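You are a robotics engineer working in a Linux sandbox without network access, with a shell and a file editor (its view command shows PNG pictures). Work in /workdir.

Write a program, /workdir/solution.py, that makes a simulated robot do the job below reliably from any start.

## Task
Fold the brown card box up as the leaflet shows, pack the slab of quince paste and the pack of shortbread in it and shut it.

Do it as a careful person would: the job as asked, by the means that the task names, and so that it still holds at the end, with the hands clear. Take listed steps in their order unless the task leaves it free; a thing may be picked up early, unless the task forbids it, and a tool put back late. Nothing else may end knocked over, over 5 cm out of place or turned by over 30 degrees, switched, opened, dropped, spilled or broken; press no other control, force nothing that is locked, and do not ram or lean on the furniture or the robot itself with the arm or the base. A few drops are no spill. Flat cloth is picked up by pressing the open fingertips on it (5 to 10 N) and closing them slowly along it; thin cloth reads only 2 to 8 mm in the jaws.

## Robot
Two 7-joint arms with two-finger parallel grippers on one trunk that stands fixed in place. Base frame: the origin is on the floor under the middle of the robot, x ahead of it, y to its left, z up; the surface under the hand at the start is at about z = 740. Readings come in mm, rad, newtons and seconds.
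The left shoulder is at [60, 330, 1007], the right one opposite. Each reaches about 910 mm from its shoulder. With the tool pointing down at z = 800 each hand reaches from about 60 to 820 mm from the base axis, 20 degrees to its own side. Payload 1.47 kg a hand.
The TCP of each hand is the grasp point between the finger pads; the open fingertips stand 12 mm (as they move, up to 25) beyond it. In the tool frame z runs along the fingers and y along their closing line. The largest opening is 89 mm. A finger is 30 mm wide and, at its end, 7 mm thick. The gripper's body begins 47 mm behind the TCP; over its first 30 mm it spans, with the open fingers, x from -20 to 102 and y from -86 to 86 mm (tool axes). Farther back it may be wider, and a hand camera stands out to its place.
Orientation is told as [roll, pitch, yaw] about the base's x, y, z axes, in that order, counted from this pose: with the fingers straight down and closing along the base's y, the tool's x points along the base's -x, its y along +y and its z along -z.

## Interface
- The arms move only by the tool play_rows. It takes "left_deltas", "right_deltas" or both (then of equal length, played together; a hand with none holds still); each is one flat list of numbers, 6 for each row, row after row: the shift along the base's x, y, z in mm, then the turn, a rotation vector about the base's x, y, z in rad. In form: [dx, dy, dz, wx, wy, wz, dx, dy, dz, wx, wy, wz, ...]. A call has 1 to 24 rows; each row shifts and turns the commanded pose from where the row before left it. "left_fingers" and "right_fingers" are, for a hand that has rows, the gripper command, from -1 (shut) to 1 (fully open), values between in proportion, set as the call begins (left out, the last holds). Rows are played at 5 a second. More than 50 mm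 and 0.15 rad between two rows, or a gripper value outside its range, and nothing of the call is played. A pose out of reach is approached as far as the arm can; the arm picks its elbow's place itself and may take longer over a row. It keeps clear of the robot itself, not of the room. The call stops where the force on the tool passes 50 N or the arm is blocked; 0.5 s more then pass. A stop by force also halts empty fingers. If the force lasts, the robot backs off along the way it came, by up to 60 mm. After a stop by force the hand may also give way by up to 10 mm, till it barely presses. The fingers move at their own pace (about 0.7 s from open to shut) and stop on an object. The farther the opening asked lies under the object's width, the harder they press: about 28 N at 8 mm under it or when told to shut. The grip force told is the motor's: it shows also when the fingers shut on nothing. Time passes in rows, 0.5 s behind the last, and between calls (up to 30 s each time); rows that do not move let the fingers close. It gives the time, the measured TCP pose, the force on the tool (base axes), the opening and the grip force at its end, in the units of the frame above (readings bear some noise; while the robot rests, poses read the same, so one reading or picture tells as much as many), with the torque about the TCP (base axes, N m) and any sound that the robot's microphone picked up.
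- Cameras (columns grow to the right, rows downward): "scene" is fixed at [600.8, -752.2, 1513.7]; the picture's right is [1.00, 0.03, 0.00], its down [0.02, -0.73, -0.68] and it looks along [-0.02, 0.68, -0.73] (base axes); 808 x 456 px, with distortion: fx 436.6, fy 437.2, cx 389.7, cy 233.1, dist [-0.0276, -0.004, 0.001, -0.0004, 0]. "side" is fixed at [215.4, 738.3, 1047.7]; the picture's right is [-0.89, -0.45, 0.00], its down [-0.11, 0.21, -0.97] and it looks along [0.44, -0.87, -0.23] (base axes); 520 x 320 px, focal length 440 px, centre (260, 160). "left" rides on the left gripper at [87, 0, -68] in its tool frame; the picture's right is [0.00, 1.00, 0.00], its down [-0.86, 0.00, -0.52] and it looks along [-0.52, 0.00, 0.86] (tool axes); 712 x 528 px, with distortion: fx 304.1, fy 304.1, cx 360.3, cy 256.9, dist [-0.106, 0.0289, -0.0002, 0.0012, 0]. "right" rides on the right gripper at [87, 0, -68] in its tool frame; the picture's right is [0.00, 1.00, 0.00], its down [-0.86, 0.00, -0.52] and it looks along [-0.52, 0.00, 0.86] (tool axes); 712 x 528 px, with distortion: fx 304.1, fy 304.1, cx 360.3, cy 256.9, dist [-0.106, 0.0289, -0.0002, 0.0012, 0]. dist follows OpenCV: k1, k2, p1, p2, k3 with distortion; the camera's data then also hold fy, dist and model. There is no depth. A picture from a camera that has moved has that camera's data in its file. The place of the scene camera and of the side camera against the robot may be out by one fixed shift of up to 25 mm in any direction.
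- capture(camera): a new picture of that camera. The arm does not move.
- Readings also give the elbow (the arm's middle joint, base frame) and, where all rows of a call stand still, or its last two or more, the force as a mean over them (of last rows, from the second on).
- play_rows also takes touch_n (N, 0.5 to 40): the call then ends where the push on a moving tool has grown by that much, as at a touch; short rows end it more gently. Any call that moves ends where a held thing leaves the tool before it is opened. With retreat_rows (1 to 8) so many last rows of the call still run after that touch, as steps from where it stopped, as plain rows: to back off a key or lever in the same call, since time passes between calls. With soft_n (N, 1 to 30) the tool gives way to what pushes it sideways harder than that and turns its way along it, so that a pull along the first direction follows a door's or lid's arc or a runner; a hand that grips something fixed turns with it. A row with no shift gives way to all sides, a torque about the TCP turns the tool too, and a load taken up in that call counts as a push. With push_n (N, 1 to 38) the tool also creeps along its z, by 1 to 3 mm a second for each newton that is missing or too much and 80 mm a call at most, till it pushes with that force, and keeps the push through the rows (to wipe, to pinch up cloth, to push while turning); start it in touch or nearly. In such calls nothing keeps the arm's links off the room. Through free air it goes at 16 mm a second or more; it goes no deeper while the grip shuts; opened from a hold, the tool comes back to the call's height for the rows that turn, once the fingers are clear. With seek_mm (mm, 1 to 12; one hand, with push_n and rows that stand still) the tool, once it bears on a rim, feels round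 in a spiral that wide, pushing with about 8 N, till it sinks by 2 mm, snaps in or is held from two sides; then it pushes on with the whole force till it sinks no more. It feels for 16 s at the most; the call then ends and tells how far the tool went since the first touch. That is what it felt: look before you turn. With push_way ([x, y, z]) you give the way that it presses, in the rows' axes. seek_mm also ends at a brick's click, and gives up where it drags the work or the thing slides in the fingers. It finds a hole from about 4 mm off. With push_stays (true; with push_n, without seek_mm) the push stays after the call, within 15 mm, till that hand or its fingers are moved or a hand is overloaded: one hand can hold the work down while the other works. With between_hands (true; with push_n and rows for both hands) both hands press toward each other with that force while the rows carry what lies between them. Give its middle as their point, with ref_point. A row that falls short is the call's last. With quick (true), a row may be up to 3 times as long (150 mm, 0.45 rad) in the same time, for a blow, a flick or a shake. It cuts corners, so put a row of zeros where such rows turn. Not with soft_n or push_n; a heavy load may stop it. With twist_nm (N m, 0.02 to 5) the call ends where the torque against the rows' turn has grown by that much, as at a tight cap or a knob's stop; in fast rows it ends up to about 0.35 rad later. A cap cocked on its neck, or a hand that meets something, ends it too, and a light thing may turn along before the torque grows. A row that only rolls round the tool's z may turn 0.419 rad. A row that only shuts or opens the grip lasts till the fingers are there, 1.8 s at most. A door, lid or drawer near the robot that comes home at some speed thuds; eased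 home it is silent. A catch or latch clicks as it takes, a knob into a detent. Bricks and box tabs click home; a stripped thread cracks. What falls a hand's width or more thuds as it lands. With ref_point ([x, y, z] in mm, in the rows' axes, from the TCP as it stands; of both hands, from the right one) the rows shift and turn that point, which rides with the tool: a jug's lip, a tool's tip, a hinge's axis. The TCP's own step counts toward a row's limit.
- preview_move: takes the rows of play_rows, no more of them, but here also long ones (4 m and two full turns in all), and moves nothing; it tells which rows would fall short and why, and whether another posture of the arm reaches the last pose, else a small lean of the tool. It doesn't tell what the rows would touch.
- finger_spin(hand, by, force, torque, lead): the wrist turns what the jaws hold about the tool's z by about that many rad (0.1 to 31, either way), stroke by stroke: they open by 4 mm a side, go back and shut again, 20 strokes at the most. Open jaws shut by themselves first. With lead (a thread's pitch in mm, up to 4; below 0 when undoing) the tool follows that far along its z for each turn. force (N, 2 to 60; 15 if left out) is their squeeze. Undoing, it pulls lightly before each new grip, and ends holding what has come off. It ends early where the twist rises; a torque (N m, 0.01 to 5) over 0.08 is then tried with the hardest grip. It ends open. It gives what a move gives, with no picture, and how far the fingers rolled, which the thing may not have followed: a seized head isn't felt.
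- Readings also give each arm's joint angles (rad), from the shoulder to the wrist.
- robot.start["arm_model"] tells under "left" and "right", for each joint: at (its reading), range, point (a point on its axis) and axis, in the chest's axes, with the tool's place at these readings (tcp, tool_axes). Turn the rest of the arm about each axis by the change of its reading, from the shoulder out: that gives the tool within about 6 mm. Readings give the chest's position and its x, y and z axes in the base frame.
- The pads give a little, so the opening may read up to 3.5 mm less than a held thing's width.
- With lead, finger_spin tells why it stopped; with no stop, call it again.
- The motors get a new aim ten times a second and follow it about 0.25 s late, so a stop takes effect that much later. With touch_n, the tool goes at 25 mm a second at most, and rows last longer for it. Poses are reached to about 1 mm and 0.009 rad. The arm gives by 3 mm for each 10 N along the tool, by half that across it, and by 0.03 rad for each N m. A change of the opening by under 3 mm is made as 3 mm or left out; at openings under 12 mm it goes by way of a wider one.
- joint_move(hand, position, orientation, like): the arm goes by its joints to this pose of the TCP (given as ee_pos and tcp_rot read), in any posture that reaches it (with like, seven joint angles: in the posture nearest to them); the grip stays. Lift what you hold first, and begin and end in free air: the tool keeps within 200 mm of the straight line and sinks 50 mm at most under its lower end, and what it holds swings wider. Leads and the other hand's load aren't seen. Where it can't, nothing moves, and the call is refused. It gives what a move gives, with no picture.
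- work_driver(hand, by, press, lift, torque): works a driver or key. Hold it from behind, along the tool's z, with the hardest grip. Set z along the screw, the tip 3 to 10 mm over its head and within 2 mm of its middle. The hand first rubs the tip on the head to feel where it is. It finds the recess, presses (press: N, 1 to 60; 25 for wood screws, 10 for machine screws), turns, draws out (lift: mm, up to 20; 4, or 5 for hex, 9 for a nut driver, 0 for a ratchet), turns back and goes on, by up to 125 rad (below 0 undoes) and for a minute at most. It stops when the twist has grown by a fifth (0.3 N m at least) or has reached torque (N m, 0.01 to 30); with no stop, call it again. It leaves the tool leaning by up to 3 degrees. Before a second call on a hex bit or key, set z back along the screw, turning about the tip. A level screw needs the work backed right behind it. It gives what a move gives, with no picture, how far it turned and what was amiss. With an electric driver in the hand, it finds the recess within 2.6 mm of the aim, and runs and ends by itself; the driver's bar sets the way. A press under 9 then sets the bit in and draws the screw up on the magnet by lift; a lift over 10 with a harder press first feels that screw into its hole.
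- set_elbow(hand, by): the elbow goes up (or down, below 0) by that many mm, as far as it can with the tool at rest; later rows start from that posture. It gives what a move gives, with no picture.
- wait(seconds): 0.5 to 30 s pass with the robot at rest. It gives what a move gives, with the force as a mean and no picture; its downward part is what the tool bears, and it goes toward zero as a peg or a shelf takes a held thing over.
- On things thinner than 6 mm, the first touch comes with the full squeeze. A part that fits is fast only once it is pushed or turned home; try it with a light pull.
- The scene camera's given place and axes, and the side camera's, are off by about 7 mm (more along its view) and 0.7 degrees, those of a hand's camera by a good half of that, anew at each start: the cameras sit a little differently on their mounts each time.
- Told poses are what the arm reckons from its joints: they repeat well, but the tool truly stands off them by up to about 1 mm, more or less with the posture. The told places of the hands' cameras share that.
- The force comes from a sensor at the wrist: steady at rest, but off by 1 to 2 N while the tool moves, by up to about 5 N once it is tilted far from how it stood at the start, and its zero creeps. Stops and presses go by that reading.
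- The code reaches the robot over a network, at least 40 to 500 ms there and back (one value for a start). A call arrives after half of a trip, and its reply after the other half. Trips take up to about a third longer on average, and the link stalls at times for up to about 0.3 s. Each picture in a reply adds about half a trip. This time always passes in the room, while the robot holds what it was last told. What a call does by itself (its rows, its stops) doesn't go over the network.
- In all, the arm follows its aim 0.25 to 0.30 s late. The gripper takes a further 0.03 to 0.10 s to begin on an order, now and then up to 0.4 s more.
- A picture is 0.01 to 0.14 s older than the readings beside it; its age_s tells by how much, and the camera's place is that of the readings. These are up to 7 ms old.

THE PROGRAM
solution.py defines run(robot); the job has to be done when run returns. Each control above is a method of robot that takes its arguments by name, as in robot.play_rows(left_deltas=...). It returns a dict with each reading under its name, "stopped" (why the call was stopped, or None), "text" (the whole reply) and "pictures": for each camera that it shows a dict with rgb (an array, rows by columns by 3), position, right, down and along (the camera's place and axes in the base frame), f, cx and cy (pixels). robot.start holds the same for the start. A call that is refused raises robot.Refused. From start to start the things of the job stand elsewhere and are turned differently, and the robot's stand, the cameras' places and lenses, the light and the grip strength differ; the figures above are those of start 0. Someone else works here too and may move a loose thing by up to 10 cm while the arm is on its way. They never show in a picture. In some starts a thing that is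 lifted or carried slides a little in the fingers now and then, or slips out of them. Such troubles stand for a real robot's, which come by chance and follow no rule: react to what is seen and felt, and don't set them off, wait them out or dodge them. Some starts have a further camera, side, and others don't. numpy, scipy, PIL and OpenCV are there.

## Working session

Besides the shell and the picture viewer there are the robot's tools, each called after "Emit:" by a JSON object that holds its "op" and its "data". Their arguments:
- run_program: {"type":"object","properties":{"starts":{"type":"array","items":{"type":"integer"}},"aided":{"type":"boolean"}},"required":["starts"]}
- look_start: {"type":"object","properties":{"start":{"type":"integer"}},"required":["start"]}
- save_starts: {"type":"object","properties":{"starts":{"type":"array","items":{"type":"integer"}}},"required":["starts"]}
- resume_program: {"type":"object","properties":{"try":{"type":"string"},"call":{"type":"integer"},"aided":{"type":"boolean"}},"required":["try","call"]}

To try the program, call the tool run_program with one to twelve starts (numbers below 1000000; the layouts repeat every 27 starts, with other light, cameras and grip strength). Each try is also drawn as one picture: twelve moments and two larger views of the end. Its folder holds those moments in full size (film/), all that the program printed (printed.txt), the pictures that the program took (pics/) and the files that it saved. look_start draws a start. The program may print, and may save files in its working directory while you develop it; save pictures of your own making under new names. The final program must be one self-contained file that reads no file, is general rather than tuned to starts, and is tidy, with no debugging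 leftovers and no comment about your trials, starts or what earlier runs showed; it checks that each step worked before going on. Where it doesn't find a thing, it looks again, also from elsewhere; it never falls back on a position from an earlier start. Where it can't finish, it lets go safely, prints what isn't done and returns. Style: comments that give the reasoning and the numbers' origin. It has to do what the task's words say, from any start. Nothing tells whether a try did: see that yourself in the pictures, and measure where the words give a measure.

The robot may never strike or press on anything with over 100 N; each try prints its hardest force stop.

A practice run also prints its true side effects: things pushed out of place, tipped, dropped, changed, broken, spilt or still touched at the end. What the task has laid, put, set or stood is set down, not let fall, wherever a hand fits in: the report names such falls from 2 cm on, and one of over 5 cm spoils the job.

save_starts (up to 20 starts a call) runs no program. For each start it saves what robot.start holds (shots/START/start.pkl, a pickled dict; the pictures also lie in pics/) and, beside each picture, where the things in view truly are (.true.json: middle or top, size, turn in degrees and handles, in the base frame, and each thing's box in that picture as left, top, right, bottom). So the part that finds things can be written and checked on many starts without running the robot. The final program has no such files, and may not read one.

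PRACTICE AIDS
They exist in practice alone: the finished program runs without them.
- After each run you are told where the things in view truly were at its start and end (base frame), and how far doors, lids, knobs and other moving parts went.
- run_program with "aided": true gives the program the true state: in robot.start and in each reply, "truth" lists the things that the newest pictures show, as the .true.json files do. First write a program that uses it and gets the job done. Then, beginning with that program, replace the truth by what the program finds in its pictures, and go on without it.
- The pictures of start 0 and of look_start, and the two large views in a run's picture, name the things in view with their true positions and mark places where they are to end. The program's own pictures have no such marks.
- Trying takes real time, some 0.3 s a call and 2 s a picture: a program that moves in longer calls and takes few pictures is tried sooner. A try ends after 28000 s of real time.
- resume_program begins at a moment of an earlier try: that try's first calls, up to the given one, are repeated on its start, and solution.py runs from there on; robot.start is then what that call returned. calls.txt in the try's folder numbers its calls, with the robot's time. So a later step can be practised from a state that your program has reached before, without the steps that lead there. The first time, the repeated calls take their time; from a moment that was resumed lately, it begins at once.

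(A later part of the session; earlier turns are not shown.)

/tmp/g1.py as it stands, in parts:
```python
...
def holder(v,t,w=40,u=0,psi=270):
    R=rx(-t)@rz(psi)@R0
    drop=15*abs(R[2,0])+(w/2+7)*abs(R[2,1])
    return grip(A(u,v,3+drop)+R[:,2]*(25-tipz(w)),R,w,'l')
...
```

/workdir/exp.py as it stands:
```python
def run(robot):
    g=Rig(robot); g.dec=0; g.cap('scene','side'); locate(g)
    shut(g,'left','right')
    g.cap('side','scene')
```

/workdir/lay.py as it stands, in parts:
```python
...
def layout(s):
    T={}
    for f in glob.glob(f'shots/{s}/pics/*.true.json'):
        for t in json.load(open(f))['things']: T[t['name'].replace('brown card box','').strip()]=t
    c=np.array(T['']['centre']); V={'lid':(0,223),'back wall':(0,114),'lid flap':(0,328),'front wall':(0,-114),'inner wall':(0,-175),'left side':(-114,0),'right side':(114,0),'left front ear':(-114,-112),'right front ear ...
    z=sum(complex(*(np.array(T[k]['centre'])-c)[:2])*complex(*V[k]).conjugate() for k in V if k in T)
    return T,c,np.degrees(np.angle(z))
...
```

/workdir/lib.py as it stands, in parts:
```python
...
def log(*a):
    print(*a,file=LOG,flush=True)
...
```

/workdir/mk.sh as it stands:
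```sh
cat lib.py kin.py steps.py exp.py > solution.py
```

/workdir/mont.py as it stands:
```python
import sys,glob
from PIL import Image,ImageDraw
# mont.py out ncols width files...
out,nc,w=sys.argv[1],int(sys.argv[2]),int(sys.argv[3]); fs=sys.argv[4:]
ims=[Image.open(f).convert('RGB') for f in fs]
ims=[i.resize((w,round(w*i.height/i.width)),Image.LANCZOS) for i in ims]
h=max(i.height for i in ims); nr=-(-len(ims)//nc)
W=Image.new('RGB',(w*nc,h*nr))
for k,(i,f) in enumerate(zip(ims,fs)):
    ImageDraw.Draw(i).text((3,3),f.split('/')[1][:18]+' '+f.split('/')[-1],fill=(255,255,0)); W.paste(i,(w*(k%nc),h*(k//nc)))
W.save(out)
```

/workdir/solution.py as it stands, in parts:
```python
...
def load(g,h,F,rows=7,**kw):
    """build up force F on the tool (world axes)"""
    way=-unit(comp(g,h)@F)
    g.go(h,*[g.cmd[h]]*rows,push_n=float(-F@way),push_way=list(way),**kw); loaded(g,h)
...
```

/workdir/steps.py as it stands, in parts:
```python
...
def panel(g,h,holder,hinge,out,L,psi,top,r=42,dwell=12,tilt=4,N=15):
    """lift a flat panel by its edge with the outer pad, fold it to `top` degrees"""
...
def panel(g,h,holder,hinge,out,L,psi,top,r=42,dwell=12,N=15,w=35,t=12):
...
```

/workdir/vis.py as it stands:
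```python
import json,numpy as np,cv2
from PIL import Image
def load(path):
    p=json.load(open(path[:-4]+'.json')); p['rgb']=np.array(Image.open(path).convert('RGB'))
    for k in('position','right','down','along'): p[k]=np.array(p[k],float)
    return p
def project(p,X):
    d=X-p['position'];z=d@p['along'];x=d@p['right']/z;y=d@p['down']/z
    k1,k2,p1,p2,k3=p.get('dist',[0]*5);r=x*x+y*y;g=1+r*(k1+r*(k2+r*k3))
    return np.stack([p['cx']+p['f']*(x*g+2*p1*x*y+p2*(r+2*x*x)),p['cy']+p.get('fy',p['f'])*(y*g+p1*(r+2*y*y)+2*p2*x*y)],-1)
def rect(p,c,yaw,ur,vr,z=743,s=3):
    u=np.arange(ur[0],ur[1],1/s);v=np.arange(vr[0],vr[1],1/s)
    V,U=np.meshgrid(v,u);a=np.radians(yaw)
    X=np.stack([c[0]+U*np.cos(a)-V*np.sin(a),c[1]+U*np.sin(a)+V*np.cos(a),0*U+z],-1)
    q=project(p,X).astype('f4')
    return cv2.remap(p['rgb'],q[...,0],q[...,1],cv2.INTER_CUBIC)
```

View /workdir/pics/m.png

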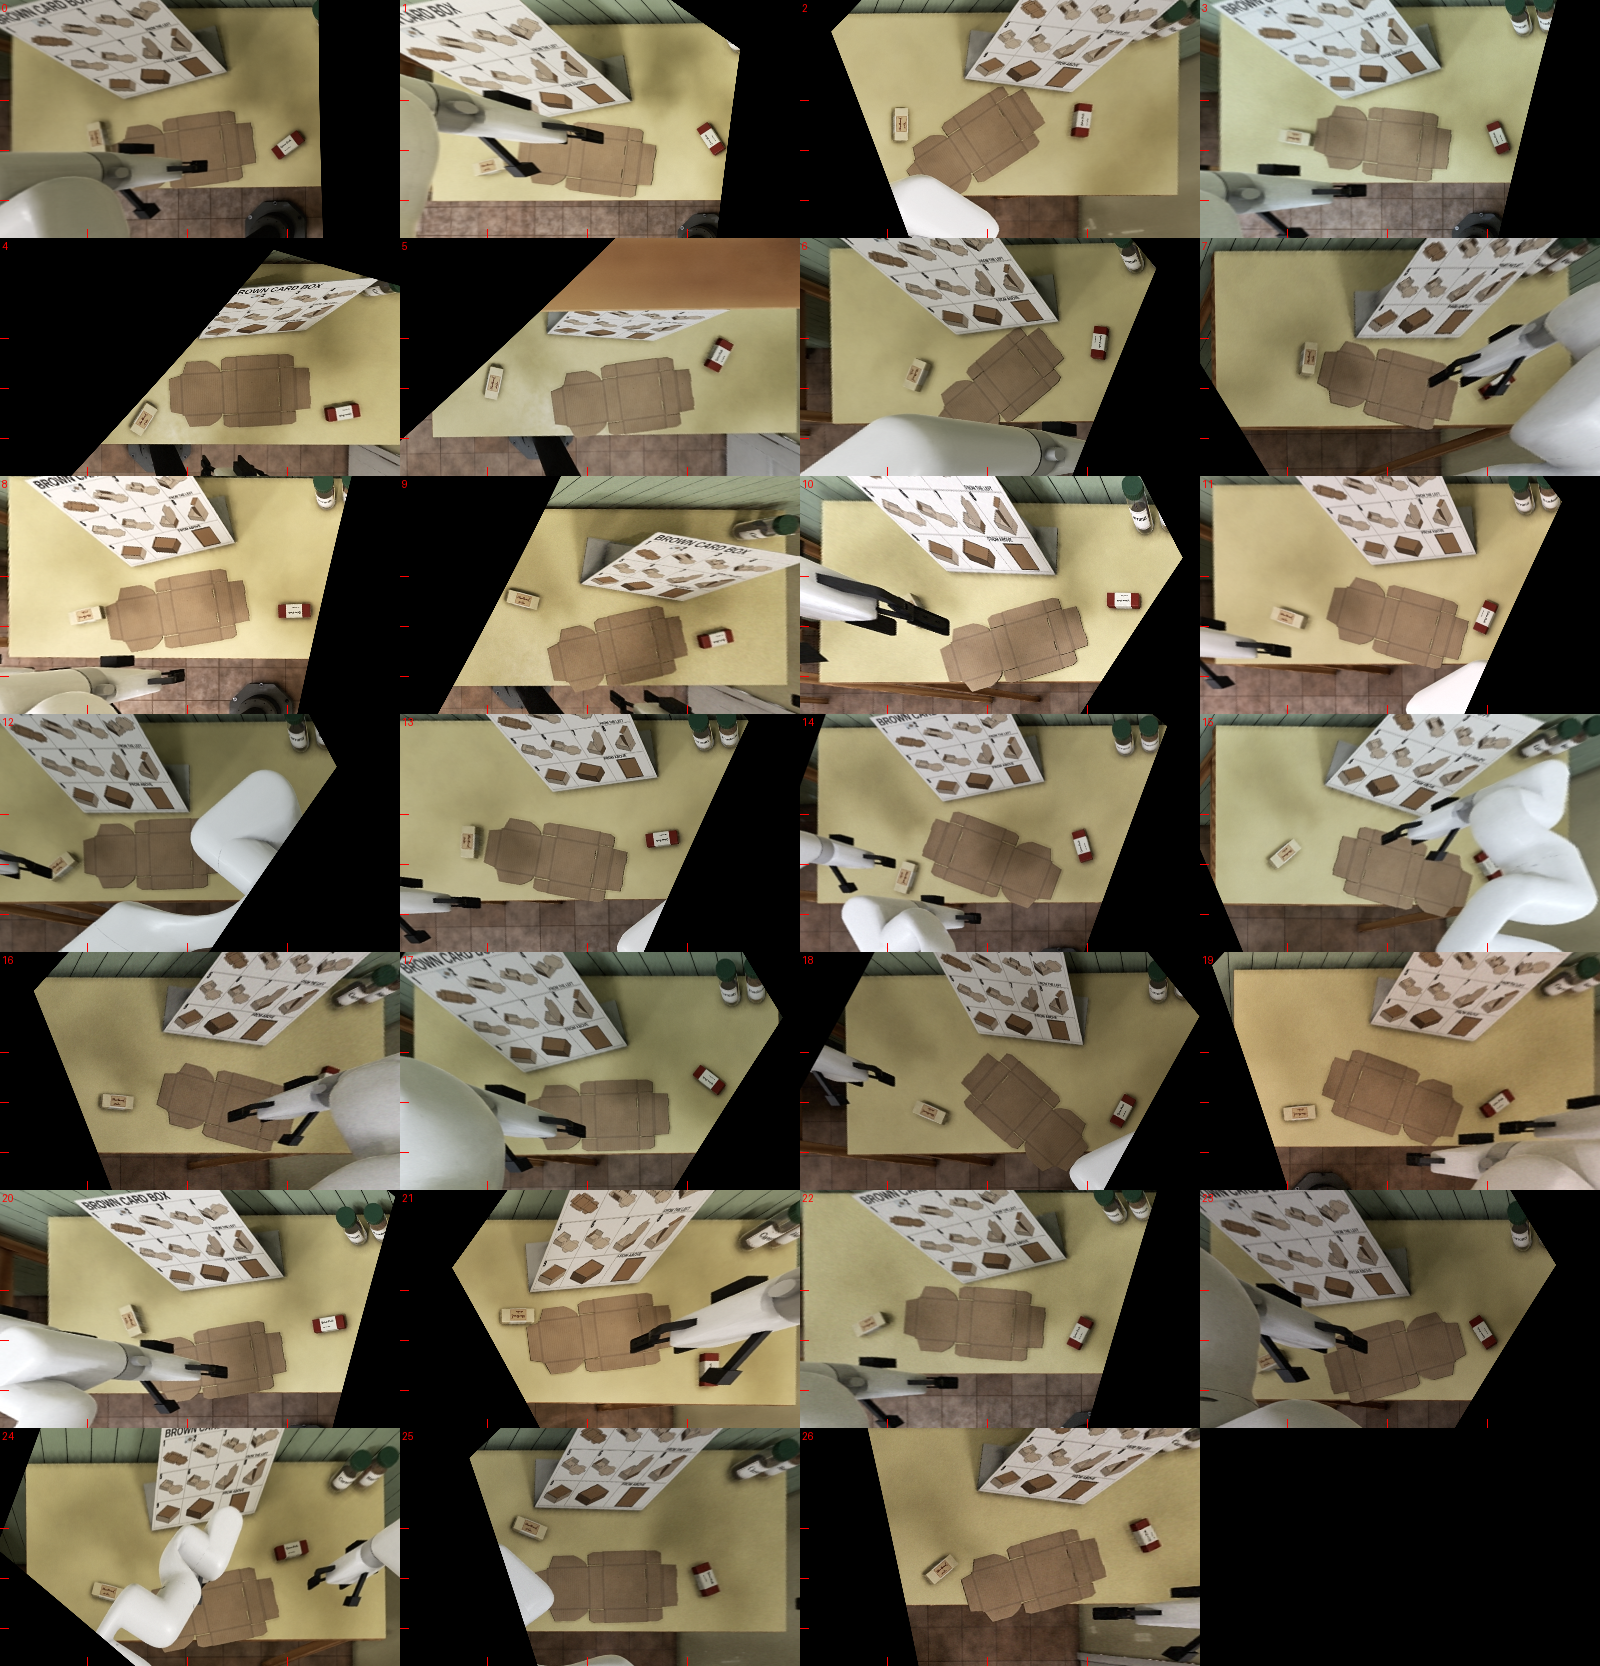

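```bash
cd /workdir && for r in 022 026 027 028; do echo "== $r"; sed -n '/^def run/,$p' runs/${r}*/solution.py; done; cat runs/027*/log.txt runs/028*/log.txt | sed 's/[LR][BF]E.[0-9.]* \?//g' | cut -c1-150 | grep -v ANG | tail -32; python3 -c "
import pickle;st=pickle.load(open('shots/17/start.pkl','rb'));print(st.keys());m=st['arm_model'];print({k:(v if k not in('left','right') else '...') for k,v in m.items()});print(str(m['right'])[:900]);print({k:v for k,v in st['pictures']['left'].items() if k!='rgb'})"
```

```text
== 022
def run(robot):
    g=Rig(robot)
    jm(g,'right',A(520,-420,950),rz(90)@R0,1.7); jm(g,'left',A(520,330,950),rz(270)@R0,1.7)
    g.cap('scene','side'); locate(g)
    hold(g,'left',(0,45),rx(-25)@rz(270)@R0,40)
    panel(g,'right','left',(86.6,-45),(1,0),55,90,150)
    panel(g,'right','left',(-86.6,-45),(-1,0),55,90,155)
    unhold(g,'left'); hold(g,'left',(0,235),rx(-25)@rz(270)@R0,40,25)
    ear(g,'right',-1,-1,90,150)
    ear(g,'right',1,-1,270,150)
    ear(g,'right',1,1,90,160)
    ear(g,'right',-1,1,270,160)
    g.go('right',W(g,(0,-200,150),rz(180)@R0))
    unhold(g,'left'); hold(g,'left',(0,50),rx(-28)@rz(270)@R0,0)
    g.cap('side','scene')
    panel(g,'right','left',(0,-146),(0,-1),54,180,172,r=40,N=12)
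    g.cap('side')
== 026
def run(robot):
    g=Rig(robot); locate(g); loaded(g,'left'); h='right'
    tuck(g,h); g.cap('right','side')
== 027
def run(robot):
    g=Rig(robot); g.dec=1; locate(g); loaded(g,'left'); h='right'; loaded(g,h)
    n=A(0,-1,0); o=A(0,-86.6,0)
    def P(d,z,t=4,w=89,side=1):
        R=lean(n,t,180); return W(g,*pad(o+d*n+z*UP,R,w,side*np.sign(R[:,1]@n)))
    g.go(h,P(2,7,0,42),v=2,tag='down')
    for w in(30,22,16,10,0):
        g.go(h,*[P(2,7,0,max(w,10))]*4,f=opening(w),tag='close'); log(g.last['right_finger_force'])
    g.go(h,*[P(2,10,0,10)]*4,tag='up')
    g.go(h,*[P(2,10,0,10)]*4,f=opening(30),tag='open')
    g.go(h,P(2,90,0,10),tag='out')
    g.cap('right','side')
== 028
def run(robot):
    g=Rig(robot); g.dec=1; locate(g); loaded(g,'left'); h='right'
    R=rz(180)@R0
    g.go(h,W(g,(0,-81,80),R),f=-1)
    g.go(h,W(g,(0,-81,50),R),touch_n=3,v=2,tag='touch')
    for n in(6,12,20):
        load(g,h,n*UP,8,tag='press'); log({k:v for k,v in g.last.items() if k not in('pictures','truth','text') and not k.startswith(('left','right','chest'))})
    free(g,h,A(0,0,60))
    g.go(h,W(g,(-20,-60,140),rz(180)@R0),f=1)
    g.cap('right')
1 down lF(-1.1 2.0 35.3) r(0.5 -67.4 7.2) F(0.7 -0.7 2.6) w43  | 558 -124 741 y1 t0 FW=89.2 IW=57.5 LS=88.6 RS=88.5 WT=83.1
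2 close lF(-1.4 2.2 35.8) r(-0.3 -73.5 6.3) F(-0.3 -1.6 0.1) w32  | 558 -124 741 y1 t0 FW=88.6 IW=72.7 LS=88.6 RS=88.6 WT=82.7
4.1
3 close lF(-1.5 2.3 35.9) r(0.0 -77.7 5.7) F(-1.9 -1.8 0.1) w23  | 558 -124 742 y1 t0 FW=88.8 IW=91.3 LS=88.5 RS=88.1 WT=73.8
3.4
4 close lF(-1.4 2.4 35.7) r(0.6 -80.8 7.8) F(-0.5 -1.4 0.0) w17  | 558 -124 741 y1 t0 FW=89.2 IW=98.0 LS=88.4 RS=88.2 WT=73.3
2.6
5 close lF(-1.2 2.2 35.7) r(0.7 -82.8 7.7) F(-0.2 2.0 0.8) w13  | 558 -124 741 y1 t0 FW=89.7 IW=106.6 LS=88.4 RS=88.2 WT=69.7
6.8
6 close lF(-1.1 2.0 35.6) r(0.4 -84.6 7.6) F(-0.6 -2.7 0.6) w9  | 558 -124 741 y1 t0 FW=89.9 IW=108.9 LS=88.4 RS=88.4 WT=71.3
22.6
7 up lF(-1.5 2.3 36.0) r(0.3 -84.6 7.6) F(2.6 -2.3 -4.5) w9  | 558 -124 741 y1 t0 FW=89.9 IW=108.9 LS=88.4 RS=88.4 WT=71.2
8 open lF(-1.0 1.9 35.6) r(0.0 -84.6 7.5) F(0.1 -0.3 -0.2) w30  | 558 -124 741 y1 t0 FW=89.8 IW=107.5 LS=88.4 RS=88.4 WT=71.3
9 out lF(0.2 0.9 34.6) r(-0.3 -82.4 91.9) F(-0.1 -0.2 0.0) w30  
1 | 558 -124 741 y1 t0 FW=89.8 IW=107.5 LS=88.4 RS=88.4 WT=71.3
2 touch lF(0.0 1.0 34.7) r(-0.7 -81.3 58.9) F(-0.0 -0.2 0.0) w0 TOUCH | 558 -124 741 y1 t0 FW=89.8 IW=107.1 LS=88.4 RS=88.4 WT=71.8
3 press lF(0.2 0.9 34.7) r(0.0 -80.9 58.2) F(-0.4 -0.5 6.1) w0  | 558 -124 741 y1 t0 FW=89.8 IW=104.4 LS=88.6 RS=88.6 WT=74.6
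{'stopped': None, 'time': 372.1}
4 press lF(0.4 0.9 34.6) r(-0.2 -81.1 57.9) F(1.6 -0.3 11.3) w0 heard: click, click  | 558 -124 741 y1 t0 FW=89.6 IW=98.7 LS=88.7 RS=88.7 WT=80.5
{'stopped': None, 'time': 374.5, 'heard': 'click, click'}
5 press lF(0.5 0.5 34.2) r(-0.2 -81.1 57.8) F(1.7 0.5 18.5) w0  
{'stopped': None, 'time': 376.8}
6 free lF(0.0 0.9 34.8) r(-0.6 -81.3 117.0) F(-0.3 0.0 -0.3) w0  
dict_keys(['stopped', 'text', 'time', 'left_ee_pos', 'left_tcp_rot', 'left_ft_force', 'left_moment', 'left_width', 'left_finger_force', 'left_joint angles', 'left_elbow', 'right_ee_pos', 'right_tcp_rot', 'right_ft_force', 'right_moment', 'right_width', 'right_finger_force', 'right_joint angles', 'right_elbow', 'chest position', 'chest axes', 'pictures', 'arm_model'])
{'left': '...', 'right': '...'}
{'at': [1.37357, -0.61209, -0.80861, 2.16752, -0.43406, 1.4371, -2.41449], 'range': [[-3.05433, 3.05433], [-2.02458, 2.05949], [-3.05433, 3.05433], [-0.05236, 3.15905], [-3.05433, 3.05433], [-1.65806, 3.10669], [-3.05433, 3.05433]], 'point': [[60.0, -330.0, 0.0], [60.0, -330.0, 0.0], [27.0, -495.1, 239.8], [70.1, -473.4, 260.6], [352.6, -266.3, 285.2], [352.6, -266.3, 285.2], [409.6, -215.8, 188.4]], 'axis': [[0.0, 0.0, 1.0], [-0.9806, 0.1959, 0.0], [-0.1125, -0.5634, 0.8185], [-0.5611, 0.7158, 0.4156], [0.7416, 0.6578, -0.1318], [-0.6638, 0.7479, -0.0015], [0.0021, -0.0001, -1.0]], 'slides': [False, False, False, False, False, False, False], 'tcp': [409.9, -215.8, 38.6], 'tool_axes': [[-1.0, 0.0013, -0.0021], [0.0013, 1.0, -0.0001], [0.0021, -0.0001, -1.0]]}
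{'position': array([ 368.6,   93.8, 1058.5]), 'right': array([-2.e-03,  1.e+00, -9.e-04]), 'down': array([0.856 , 0.0022, 0.517 ]), 'along': array([ 5.171e-01,  3.000e-04, -8.560e-01]), 'f': 304.1, 'cx': 360.3, 'cy': 256.9, 'fy': 304.1, 'dist': array([-0.106 ,  0.0289, -0.0002,  0.0012,  0.    ]), 'model': 'radial', 'age_s': 0.038}
```

```bash
cd /workdir && python3 mont.py pics/m.png 4 400 $(for s in 2 5 7 8 10 12 18 21; do echo shots/$s/pics/000_left.png; done) $(for s in 3 8 10 23; do echo shots/$s/pics/000_right.png; done) && python3 - <<'E'
import numpy as np,cv2
from vis import *; from lay import layout
for s in range(0,27,2):
    T,c,yaw=layout(s); out=[]
    for cam in('left','right'):
        p=load(f'shots/{s}/pics/000_{cam}.png'); im=cv2.blur(p['rgb'],(5,5)).astype(float)+1
        a=np.radians(yaw);U=np.array([np.cos(a),np.sin(a),0]);V=np.array([-np.sin(a),np.cos(a),0]);U=U*np.sign(U[0])
        def col(P):
            q=project(p,np.array(P)).round().astype(int);k=(q[:,0]>0)&(q[:,0]<712)&(q[:,1]>0)&(q[:,1]<300)
            if k.sum()<5: return '-'
            m=np.median(im[q[k,1],q[k,0]],0);return '%3d %5.2f %5.2f'%(m[1],np.log(m[0]/m[1]),np.log(m[2]/m[1]))
        out+=[col([c+U*u+V*v for u in range(-70,71,20) for v in range(-180,340,20)]),col([c+U*u+V*v for u in (150,160) for v in range(-280,400,10)])]
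    print(s,' | '.join(out))
E
```

```text
0 109  0.18 -0.30 | 157  0.07 -0.36 | 116  0.21 -0.29 | 188  0.08 -0.35
2 128  0.17 -0.29 | - | 133  0.18 -0.30 | -
4  75  0.20 -0.37 | - | 103  0.20 -0.35 | -
6 193  0.04 -0.31 | - | - | -
8 151  0.19 -0.29 | - | 127  0.24 -0.31 | -
10 113  0.22 -0.27 | 187  0.08 -0.28 | 102  0.20 -0.24 | 175  0.06 -0.24
12 117  0.18 -0.28 | - | 115  0.17 -0.28 | -
14 118  0.22 -0.28 | 163  0.11 -0.38 | 105  0.22 -0.25 | -
16 102  0.16 -0.23 | - | - | -
18  87  0.24 -0.32 |  98  0.19 -0.37 |  84  0.26 -0.35 | 123  0.14 -0.43
20  99  0.28 -0.30 | 154  0.15 -0.37 | 107  0.21 -0.27 | 180  0.07 -0.28
22 127  0.18 -0.29 | - | 127  0.15 -0.26 | -
24 104  0.23 -0.33 | 161  0.08 -0.38 | 117  0.22 -0.32 | 181  0.08 -0.35
26 114  0.25 -0.33 | 157  0.13 -0.32 | - | -
```

View /workdir/pics/m.png

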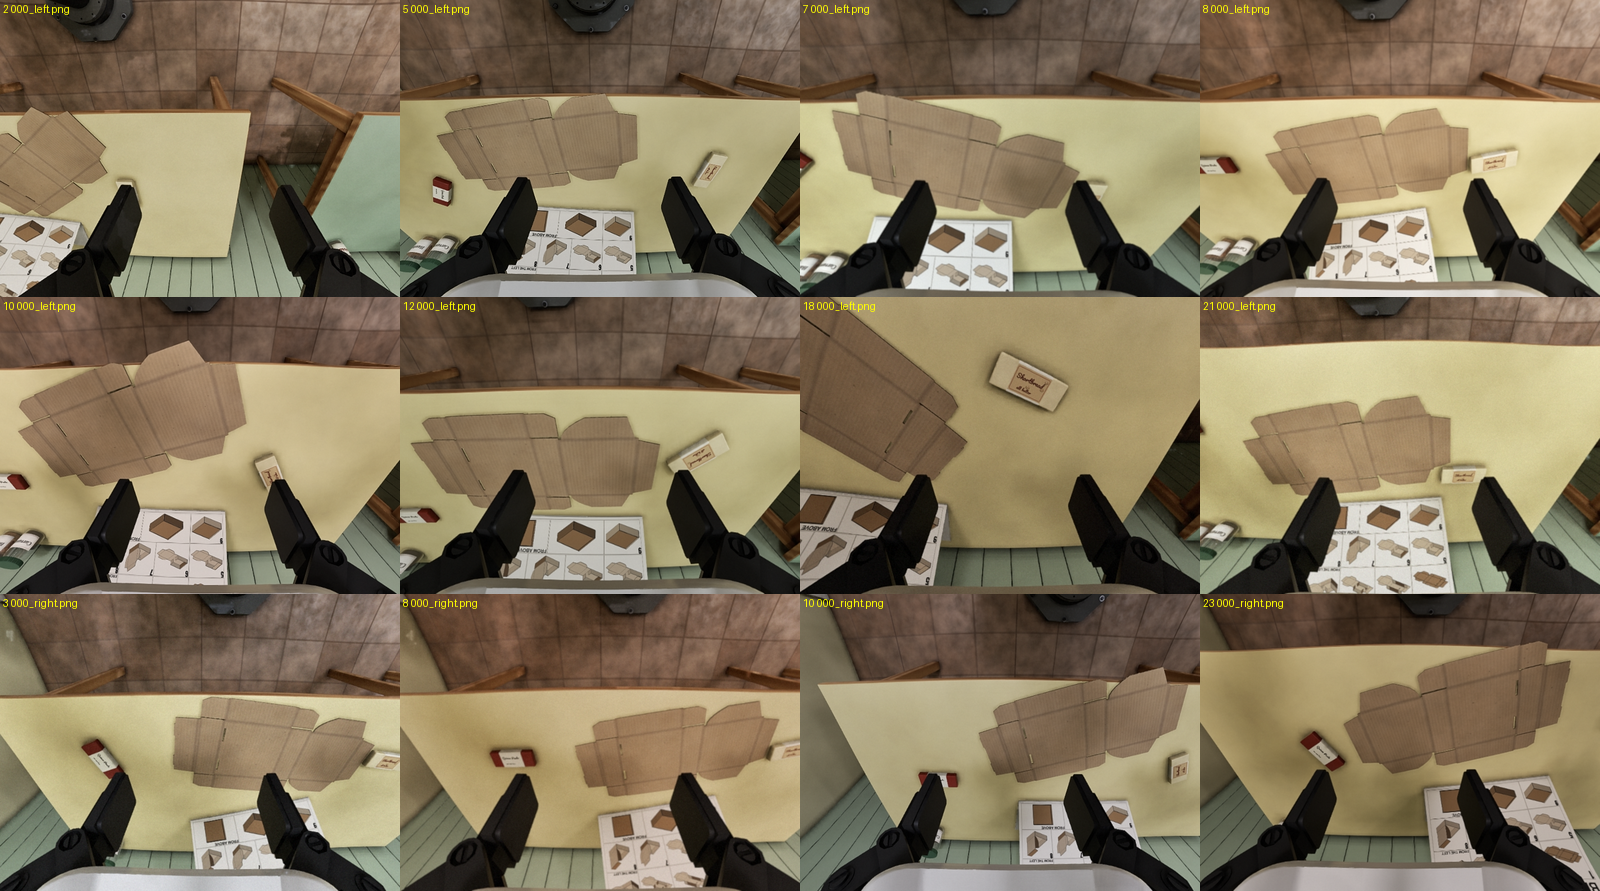

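```bash
cd /workdir && mkdir -p old && cp lib.py kin.py steps.py exp.py mk.sh old/ && cat > p1.py <<'E'
"""Fold the brown card box, pack the quince paste and the shortbread, shut the lid.

The flat blank is first slid to a place where both arms reach all of it. One hand then holds it
down while the other folds. The hand cameras follow the box with a model of its panels.

Lengths are in mm, forces in N, angles in degrees. A pose is (x, y, z, spin, lean x, lean y): the
place of the shut fingertips, the hand's turn about its own axis (0: camera on the far side), and
a level vector that tells how far, and which way, the hand's body leans from upright.
"""
import re

import cv2
import numpy as np
from scipy.spatial.transform import Rotation

TABLE = 740.0                       # height of the table top, as given
UP = np.array([0.0, 0.0, 1.0])
SHUT_TIP = 25.0                     # the shut fingertips stand this far beyond the TCP
OPEN = 89.0                         # largest opening
FINGER_WIDE, FINGER_THICK = 30.0, 7.0


class Failed(Exception):
    """A step could not be done; the message says which."""


def vec(*values):
    return np.array(values, float)


def unit(vector):
    return vector / np.linalg.norm(vector)


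def polar(angle):
    return vec(np.cos(np.radians(angle)), np.sin(np.radians(angle)))


def turn(angle, axis=UP):
    return Rotation.from_rotvec(np.radians(angle) * np.asarray(axis, float)).as_matrix()


def leaning(lean):
    """Rotation that tips the upright towards the level vector `lean`, by that vector's length."""
    return turn(1.0, (-lean[1], lean[0], 0.0))


def tool_axes(pose):
    return leaning(pose[4:]) @ turn(pose[3]) @ np.diag([1.0, -1.0, -1.0])


def shifted(pose, shift):
    return pose + np.r_[shift, 0.0, 0.0, 0.0]


def wrapped(angle, period=360.0):
    return (angle + period / 2) % period - period / 2


def tip_setback(width):
    """How far the fingertips stand behind their shut place: each swings on a link 55 mm long."""
    return 54.7 - np.sqrt(55.0 ** 2 - (width / 2 - 9.0) ** 2)


def hand_pose(point, spin, lean=(0.0, 0.0), width=0.0, offset=(0.0, 0.0)):
    """Pose that puts the fingertips' middle, or the place `offset` beside it, at `point`."""
    return np.r_[np.asarray(point, float) - leaning(lean) @ vec(*offset, tip_setback(width)), spin, lean]


# ------------------------------------------------------------------------------------------------
# The arms

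class Rig:
    """The robot with its newest readings; plays paths of poses as rows."""

    def __init__(self, robot):
        self.robot = robot
        self.reply = robot.start
        self.heard = ''
        self.left, self.right = Arm(self, 'left'), Arm(self, 'right')

    def call(self, control, **arguments):
        self.reply = getattr(self.robot, control)(**arguments)
        self.heard += self.reply.get('heard') or ''
        return self.reply

    def wait(self, seconds):
        self.call('wait', seconds=seconds)

    def play(self, paths, widths=None, carrying=False, **options):
        """Play one list of poses for each arm. Returns None, or 'touch', 'slip' or 'blocked'."""
        count = max(len(path) for path in paths.values())
        paths = {arm: list(path) + [path[-1]] * (count - len(path)) for arm, path in paths.items()}
        for arm, width in (widths or {}).items():
            options[arm.name + '_fingers'] = float(np.clip(2 * width / OPEN - 1, -1, 1))
        done = 0
        while done < count:
            rows = {arm.name + '_deltas': arm.rows(path[done:done + 24]) for arm, path in paths.items()}
            stopped = self.call('play_rows', **rows, **options)['stopped']
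            for arm in paths:
                arm.catch_up(stopped or 'out of reach' in self.reply['text'])
            if not stopped:
                done += 24
            elif 'as was asked' in stopped:
                return 'touch'
            elif 'held thing left' not in stopped:
                return 'blocked'
            elif carrying:
                return 'slip'
            else:
                # Leaving card that the fingers only pressed on is told as a slip too: go on.
                row = re.search(r'row (\d+)', stopped)
                done += max(1, int(row.group(1)) - 1) if row else 1
                done = min(done, count - 1) if count > 1 else done
        return None


class Arm:
    """One arm. `aim` is the commanded pose, which under load is not where the hand stands."""

    def __init__(self, rig, name):
        self.rig, self.name = rig, name
        self.side = 1.0 if name == 'left' else -1.0
        self.model = rig.robot.start['arm_model'][name]
        self.shoulder = vec(*self.model['point'][0][:2])
        self.zero = np.zeros(3)
        self.aim = np.zeros(6)
        self.aim = self.pose()

    def read(self, key):
        return np.array(self.rig.reply[f'{self.name}_{key}'], float)

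    def force(self):
        return self.read('ft_force') - self.zero

    def tare(self):
        """In free air: take the force reading as zero, and the aim as reached."""
        self.zero = self.read('ft_force')
        self.aim = self.pose()

    def pose(self):
        axes = Rotation.from_euler('xyz', self.read('tcp_rot')).as_matrix() @ np.diag([-1.0, 1.0, -1.0])
        up = -axes[:, 2]
        lean = np.degrees(up[:2] / np.sinc(np.arccos(min(up[2], 1.0)) / np.pi))
        ahead = leaning(lean).T @ axes[:, 0]
        spin = self.aim[3] + wrapped(np.degrees(np.arctan2(ahead[1], ahead[0])) - self.aim[3])
        return np.r_[self.read('ee_pos') - SHUT_TIP * up, spin, lean]

    def compliance(self):
        """How far the fingertips give per newton, as a matrix: soft joints, and a soft hand."""
        axes, points, frame, origin = [], [], np.eye(3), np.zeros(3)
        changes = np.degrees(self.read('joint angles') - self.model['at'])
        for axis, point, change in zip(self.model['axis'], self.model['point'], changes):
            axes.append(frame @ axis)
            points.append(frame @ point + origin)
            frame = turn(change, axes[-1]) @ frame
            origin = points[-1] - frame @ point
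        along = tool_axes(self.aim)[:, 2]
        levers = np.cross(axes, frame @ self.model['tcp'] + origin + 20 * along - np.array(points))
        # Fitted to how the hand gives way when it pushes on the table; the outer joints are softer.
        joints = 0.82e-6 * vec(1, 1, 1.5, 1.5, 1.5, 1.9, 1.9)
        return (levers.T * joints) @ levers + 0.17 * np.eye(3) + 0.13 * np.outer(along, along)

    def rows(self, path):
        deltas = []
        for pose in path:
            before, after = tool_axes(self.aim), tool_axes(pose)
            deltas += list(pose[:3] - self.aim[:3] - SHUT_TIP * (after - before)[:, 2])
            deltas += list(Rotation.from_matrix(after @ before.T).as_rotvec())
            self.aim = np.array(pose, float)
        return [float(delta) for delta in deltas]

    def catch_up(self, stopped):
        """Rows are relative, so errors add up: in free air the measured pose corrects the aim."""
        if stopped:
            self.aim = self.pose()
        elif np.linalg.norm(self.force()) < 1.5:
            self.aim = self.aim + 0.6 * (self.pose() - self.aim)

    def reckon_aim(self):
        """After a force-led push the aim lies beyond the hand by what the arm gives."""
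        self.aim[:3] = self.pose()[:3] - self.compliance() @ self.force()

    def path(self, *poses, step=30.0, swing=7.0):
        """Straight lines through the poses, in rows of at most `step` mm and `swing` degrees."""
        rows, start = [], self.aim
        for pose in poses:
            change = pose - start
            count = int(max(1, np.ceil(np.linalg.norm(change[:3]) / step), np.ceil(np.linalg.norm(change[3:]) / swing)))
            rows += [start + change * (row + 1) / count for row in range(count)]
            start = pose
        return rows

    def attempt(self, *poses, step=30.0, swing=7.0, width=None, **options):
        widths = None if width is None else {self: width}
        return self.rig.play({self: self.path(*poses, step=step, swing=swing)}, widths, **options)

    def move(self, *poses, **options):
        if self.attempt(*poses, **options) == 'blocked':
            raise Failed(f'the {self.name} hand was blocked')

    def touch(self, pose, force=2.0, step=2.0):
        """Go slowly towards the pose; True if the hand met something on the way."""
        return self.attempt(pose, step=step, touch_n=force) is not None

    def travel(self, pose, height, width=None):
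        """Go to a pose by way of a safe height over the table."""
        over = [np.r_[p[:2], max(p[2], TABLE + height), p[3:]] for p in (self.aim, pose)]
        self.move(*over, pose, step=40, swing=8, width=width)
        self.tare()

    def push(self, way, force, poses=None, rows=5, **options):
        """Creep along `way` till the push is `force`, and keep it so through the poses."""
        self.move(*(poses or [self.aim] * rows), push_n=float(force), push_way=[float(x) for x in way], **options)
        self.reckon_aim()

    def load(self, reaction, rows=7, **options):
        """Build up a force on the hand; creeping the way the arm gives keeps side forces out."""
        way = -unit(self.compliance() @ reaction)
        self.push(way, -reaction @ way, rows=rows, **options)

    def let_off(self, shift):
        """Take the load off where the hand stands, so that it drags nothing along; then leave."""
        self.reckon_aim()
        here = np.r_[self.pose()[:3], self.aim[3:]]
        self.move(*self.path(here, step=8), shifted(here, shift), step=15)
        self.tare()

    def lean_to_reach(self, point):
        """Upright, the hand reaches 725 mm from the shoulder; each degree of lean adds 4 mm."""
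        out = np.asarray(point[:2]) - self.shoulder
        return -unit(out) * np.clip((np.linalg.norm(out) - 690) / 4, 0, 40)

    def unwind(self, pose):
        """Go by the joints into a posture with the elbow up and the wrist in mid range."""
        axes = tool_axes(pose)
        reply = self.rig.call(
            'joint_move', hand=self.name, position=[float(x) for x in pose[:3] - SHUT_TIP * axes[:, 2]],
            orientation=[float(x) for x in Rotation.from_matrix(axes @ np.diag([-1.0, 1.0, -1.0])).as_euler('xyz')],
            like=[0.0, 0.2, 0.3, 1.6, 0.0, 1.3, 0.1])
        self.aim = np.array(pose, float)
        self.tare()
        if reply['stopped']:
            raise Failed(f'the {self.name} arm was blocked')


E
cat > p2.py <<'E'
# ------------------------------------------------------------------------------------------------
# The things. Box axes: origin under the middle of the base, u across the blank and away from the
# robot, v along it towards the lid, z up. The sizes are measured from pictures of the flat blank.

CARD = 3.0              # thickness
HALF = 86.6             # from the middle of the base to its four creases
WALL = 54.9             # height of the walls between creases
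RIM = WALL + CARD       # height of the folded front wall's top
EAR_HINGE = 83.2        # v of the creases between the sides and their ears
LID_HALF = 82.0         # u of the wings' creases
LID = 163.1             # from the lid's crease to the flap's
LID_END = HALF + WALL + LID
WING, FLAP = 43.0, 46.4
INNER_HINGE, INNER_END = 148.6, 200.2   # -v of the inner wall's crease and of its edge
SLAB = vec(125.0, 52.0, 17.0)           # both goods


def both_sides(half):
    return half + [(-u, v) for u, v in half[::-1]]


def make_panels():
    """name: (parent, point on the crease, way out from the crease, outline), all as it lies flat."""
    top = HALF + WALL
    panels = {
        'base': (None, (0, 0), (0, 1), both_sides([(HALF, -HALF), (HALF, HALF)])),
        'front': ('base', (0, -HALF), (0, -1), both_sides([(HALF, -top), (HALF, -HALF)])),
        'top': ('front', (0, -top), (0, -1), both_sides([(82, -INNER_HINGE), (82, -top)])),
        'inner': ('top', (0, -INNER_HINGE), (0, -1), both_sides([(79, -INNER_END), (82, -INNER_HINGE)])),
        'back': ('base', (0, HALF), (0, 1), both_sides([(HALF, HALF), (HALF, top)])),
        'lid': ('back', (0, top), (0, 1), both_sides([(LID_HALF, top), (LID_HALF, LID_END)])),
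        'flap': ('lid', (0, LID_END), (0, 1), both_sides([(77, LID_END), (65, LID_END + FLAP)])),
    }
    side = vec((HALF, -EAR_HINGE), (top, -EAR_HINGE), (top, EAR_HINGE), (HALF, EAR_HINGE))
    ear = vec((89, EAR_HINGE), (140, EAR_HINGE), (140, 123), (130, 142), (89, 142))
    wing = vec((82, 148), (92, 155), (108, 174), (125, 200), (125, 281), (82, 298))
    for su in (-1, 1):
        panels['side', su] = ('base', (su * HALF, 0), (su, 0), side * (su, 1))
        panels['wing', su] = ('lid', (su * LID_HALF, 0), (su, 0), wing * (su, 1))
        for sv in (-1, 1):
            panels['ear', su, sv] = (('side', su), (0, sv * EAR_HINGE), (0, sv), ear * (su, sv))
    return {name: (parent, vec(*at, 0), vec(*out, 0), np.c_[outline, np.zeros(len(outline))])
            for name, (parent, at, out, outline) in panels.items()}


PANELS = make_panels()


class Box:
    """Where the box lies and how far each crease is folded.

    The blank is the same on both sides of its long axis. So where the lid points to the robot's
    right, the box axes are simply mirrored (`mirror` is -1) and the hands swap their parts.
    """

    def __init__(self, place=(0.0, 0.0, 0.0), mirror=1.0):
        self.place = vec(*place)    # x, y, yaw
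        self.mirror = mirror
        self.folds = dict.fromkeys(PANELS, 0.0)

    def axes(self):
        return turn(self.place[2]) * (1.0, self.mirror, 1.0)

    def world(self, points):
        return np.asarray(points, float) @ self.axes().T + (*self.place[:2], TABLE)

    def pose(self, point, spin, lean=(0.0, 0.0), width=0.0, offset=(0.0, 0.0)):
        """As hand_pose, with everything given in box axes."""
        pose = hand_pose(point, spin, lean, width, offset)
        return np.r_[self.world(pose[:3]), self.mirror * spin + self.place[2], self.axes()[:2, :2] @ pose[4:]]

    def frames(self):
        """For each panel the rotation and shift that take its flat mid-plane to box axes."""
        frames = {None: (np.eye(3), CARD / 2 * UP)}
        for name, (parent, at, out, _) in PANELS.items():
            rotation, shift = frames[parent]
            fold = turn(self.folds[name], np.cross(out, UP))
            frames[name] = (rotation @ fold, shift + rotation @ (at - fold @ at))
        return frames

    def outlines(self):
        frames = self.frames()
        return [self.world(panel[3] @ frames[name][0].T + frames[name][1]) for name, panel in PANELS.items()]


class Slab:
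    """One of the goods: its name, its place (x, y, yaw) and the height of what it lies on."""

    def __init__(self, name):
        self.name = name
        self.place = None
        self.floor = 0.0

    def point(self, height, along=0.0):
        return np.r_[self.place[:2] + along * polar(self.place[2]), TABLE + self.floor + height]

    def outlines(self):
        corners = vec((1, 1, 0), (-1, 1, 0), (-1, -1, 0), (1, -1, 0)) * SLAB / 2
        return [corners @ turn(self.place[2]).T + self.point(SLAB[2])]


E
cat > p3.py <<'E'
# ------------------------------------------------------------------------------------------------
# Seeing

CELL = 4.0                                  # the table is mapped from above in cells of this size
MAP_X, MAP_Y = np.meshgrid(np.arange(200, 1050, CELL), np.arange(-850, 850, CELL), indexing='ij')


def painted(outlines):
    """The map's cells that these outlines cover."""
    mask = np.zeros(MAP_X.shape, np.uint8)
    for outline in outlines:
        cells = (outline[:, 1::-1] - (MAP_Y[0, 0], MAP_X[0, 0])) / CELL
        cv2.fillConvexPoly(mask, np.round(cells * 16).astype(np.int32), 1, cv2.LINE_8, 4)
    return mask > 0


def distance_to(mask):
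    return CELL * cv2.distanceTransform((~mask).astype(np.uint8), cv2.DIST_L2, 5)


class Picture:
    def __init__(self, data):
        self.data = data
        self.position = vec(*data['position'])
        self.axes = np.array([data['right'], data['down'], data['along']], float).T
        logs = np.log(cv2.GaussianBlur(data['rgb'].astype(np.float32), (0, 0), 0.8) + 8)
        self.colour = np.dstack([logs[..., 0] - logs[..., 1], logs[..., 2] - logs[..., 1], logs[..., 1]])

    def pixels(self, points):
        seen = (points - self.position) @ self.axes
        depth = np.maximum(seen[..., 2], 1e-3)
        x, y = np.clip(seen[..., 0] / depth, -3, 3), np.clip(seen[..., 1] / depth, -3, 3)
        k1, k2, p1, p2, k3 = self.data.get('dist', np.zeros(5))
        r = x * x + y * y
        gain = 1 + r * (k1 + r * (k2 + r * k3))
        x, y = x * gain + 2 * p1 * x * y + p2 * (r + 2 * x * x), y * gain + p1 * (r + 2 * y * y) + 2 * p2 * x * y
        return np.stack([self.data['cx'] + self.data['f'] * x, self.data['cy'] + self.data.get('fy', self.data['f']) * y], -1)

    def sample(self, pixels):
        return cv2.remap(self.colour, pixels.astype(np.float32), None, cv2.INTER_LINEAR, borderValue=(np.nan,) * 3)

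    def from_above(self, height):
        view = self.sample(self.pixels(np.dstack([MAP_X, MAP_Y, np.full(MAP_X.shape, TABLE + height)])))
        middle = view[(MAP_X > 500) & (MAP_X < 750) & (abs(MAP_Y) < 550)]
        middle = middle[middle[:, 1] < -0.12]
        yellow = middle[:, 2] - 4 * middle[:, 0]
        return view - np.median(middle[yellow > np.median(yellow)], 0)


class Eyes:
    def __init__(self, rig):
        self.rig = rig

    def take(self, arm):
        return Picture(self.rig.call('capture', camera=arm.name)['pictures'][arm.name])

    def bare_table(self, pictures):
        views = [p.from_above(0) for p in pictures]
        return np.any([(v[..., 0] + 0.5 * v[..., 1] < 0.09) & (abs(v[..., 1]) < 0.15) & (v[..., 2] > -0.9) for v in views], 0)

    def table_edge(self, bare):
        bare = cv2.morphologyEx(bare.astype(np.uint8), cv2.MORPH_OPEN, np.ones((7, 3)))[:, abs(MAP_Y[0]) < 500]
        return float(np.median(MAP_X[bare.argmax(0)[bare.any(0)], 0])) - CELL / 2


E
cat > p4.py <<'E'
# ------------------------------------------------------------------------------------------------
# The job

DWELL = 12.0    # s. A crease keeps half of its fold at once, and 0.59 of it if held for this long.
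HOLD = 36.0     # the holding hand's press: the table's grip then outweighs most of a folding push


class Crease:
    """Hand poses round a level crease that lies on the table; `out` points along the flat panel."""

    def __init__(self, box, at, out, spin):
        self.box, self.at, self.out, self.spin = box, vec(*at, 0), vec(*out, 0), spin

    def outwards(self):
        return self.box.axes() @ self.out

    def pad(self, distance, height, lean=4.0, width=OPEN, which=1):
        """The tip of the outer pad (which=1) or of the inner one (-1), so far out and so high."""
        point = self.at + distance * self.out + height * UP
        return self.box.pose(point, self.spin, lean * self.out[:2], width, which * width / 2 * self.out[:2])

    def on_panel(self, angle, radius, lean, width, which=1, drop=0.0):
        """That pad's tip against its face of the panel, when the panel stands at `angle`."""
        distance, height = radius * polar(angle) + CARD / 2 * polar(angle - 90 * which)
        return self.pad(distance, height + CARD / 2 - drop, lean, width, which)


class Job:
    def __init__(self, robot):
        self.rig = Rig(robot)
        self.eyes = Eyes(self.rig)
        self.box = Box()
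        self.goods = [Slab('slab of quince paste'), Slab('pack of shortbread')]
        self.front_arm = self.lid_arm = None
        self.edge = self.bare = None

    # --- getting ready --------------------------------------------------------------------------

    def outlook(self, arm):
        """High over the table, with the camera looking nearly straight down."""
        return vec(520, 250 * arm.side, TABLE + 370, 0, -24, 0)

    def find_all(self):
        arms = self.rig.left, self.rig.right
        self.rig.play({arm: arm.path(np.r_[arm.aim[:2], TABLE + 370, arm.aim[3:]],
                                     np.r_[450, 300 * arm.side, TABLE + 370, arm.aim[3:]]) for arm in arms})
        for arm in arms:
            arm.unwind(self.outlook(arm))
        self.survey()
        self.front_arm, self.lid_arm = arms[::-1] if self.box.mirror > 0 else arms

    def work_place(self):
        """Near the edge, so that the far side is in reach and clear of the leaflet."""
        return vec(self.edge + 108, -120 * self.box.mirror, 0)

    def nearer_arm(self, slab):
        return self.rig.left if slab.place[1] > self.box.place[1] + 74 * self.box.mirror else self.rig.right

    def slide_slab(self, arm, slab, target):
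        """Drag a slab by its top: the pads grip it better than the table does."""
        lean = arm.lean_to_reach(slab.place)
        arm.travel(hand_pose(slab.point(110), 0, lean), 150, width=OPEN)
        if not self.approach(arm, slab, lambda height: hand_pose(slab.point(height), 0, lean), (90, 45)):
            return
        arm.move(hand_pose(slab.point(SLAB[2] + 12), 0, lean), width=0, step=8)
        if arm.touch(hand_pose(slab.point(SLAB[2] - 5), 0, lean)):
            arm.load(6 * UP, rows=4)
            arm.push(-UP, 6, arm.path(shifted(arm.aim, np.r_[target - slab.place[:2], 0]), step=10))
            slab.place[:2] = target
        arm.let_off(60 * UP)

    def clear_the_way(self):
        """Slide each of the goods out of the ground that the blank and the fingers will sweep."""
        for _ in range(6):
            stages = np.linspace(self.box.place, self.work_place(), 12)
            room = distance_to(painted([o for place in stages for o in Box(place, self.box.mirror).outlines()]))
            in_the_way = [slab for slab in self.goods if room[painted(slab.outlines())].min() < 30]
            if not in_the_way:
                return
            slab = in_the_way[0]
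            arm = self.nearer_arm(slab)
            free = self.bare | (distance_to(painted(slab.outlines())) < 25)
            radius = np.linalg.norm(SLAB[:2]) / 2
            fits = (room > radius + 40) & (distance_to(~free) > radius + 10)
            fits &= np.hypot(MAP_X - arm.shoulder[0], MAP_Y - arm.shoulder[1]) < 670
            fits &= (MAP_Y - slab.place[1]) * arm.side > -20
            if not fits.any():
                raise Failed(f'no free place for the {slab.name}')
            best = np.argmin(np.hypot(MAP_X - slab.place[0], MAP_Y - slab.place[1])[fits])
            self.slide_slab(arm, slab, vec(MAP_X[fits][best], MAP_Y[fits][best]))
            arm.travel(self.outlook(arm), 150, width=OPEN)
            self.survey()
        raise Failed('the goods could not be moved clear of the blank')

    def place_blank(self):
        """Drag the blank to the work place under two fingertips; two can turn it, one cannot."""
        spots = {self.front_arm: (0, -40), self.lid_arm: (0, 200)}
        for _ in range(4):
            self.clear_the_way()
            error = self.work_place() - self.box.place
            if abs(error[0]) < 6 and abs(error[1]) < 15 and abs(error[2]) < 2.5:
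                return

            def at(arm, height, place=None):
                point = Box(self.box.place if place is None else place, self.box.mirror).world((*spots[arm], height))
                return hand_pose(point, 0, leans[arm])

            leans = {arm: arm.lean_to_reach(self.box.world((*spot, 0))) for arm, spot in spots.items()}
            self.rig.play({arm: arm.path(at(arm, 200), at(arm, 14), step=35) for arm in spots}, dict.fromkeys(spots, 0))
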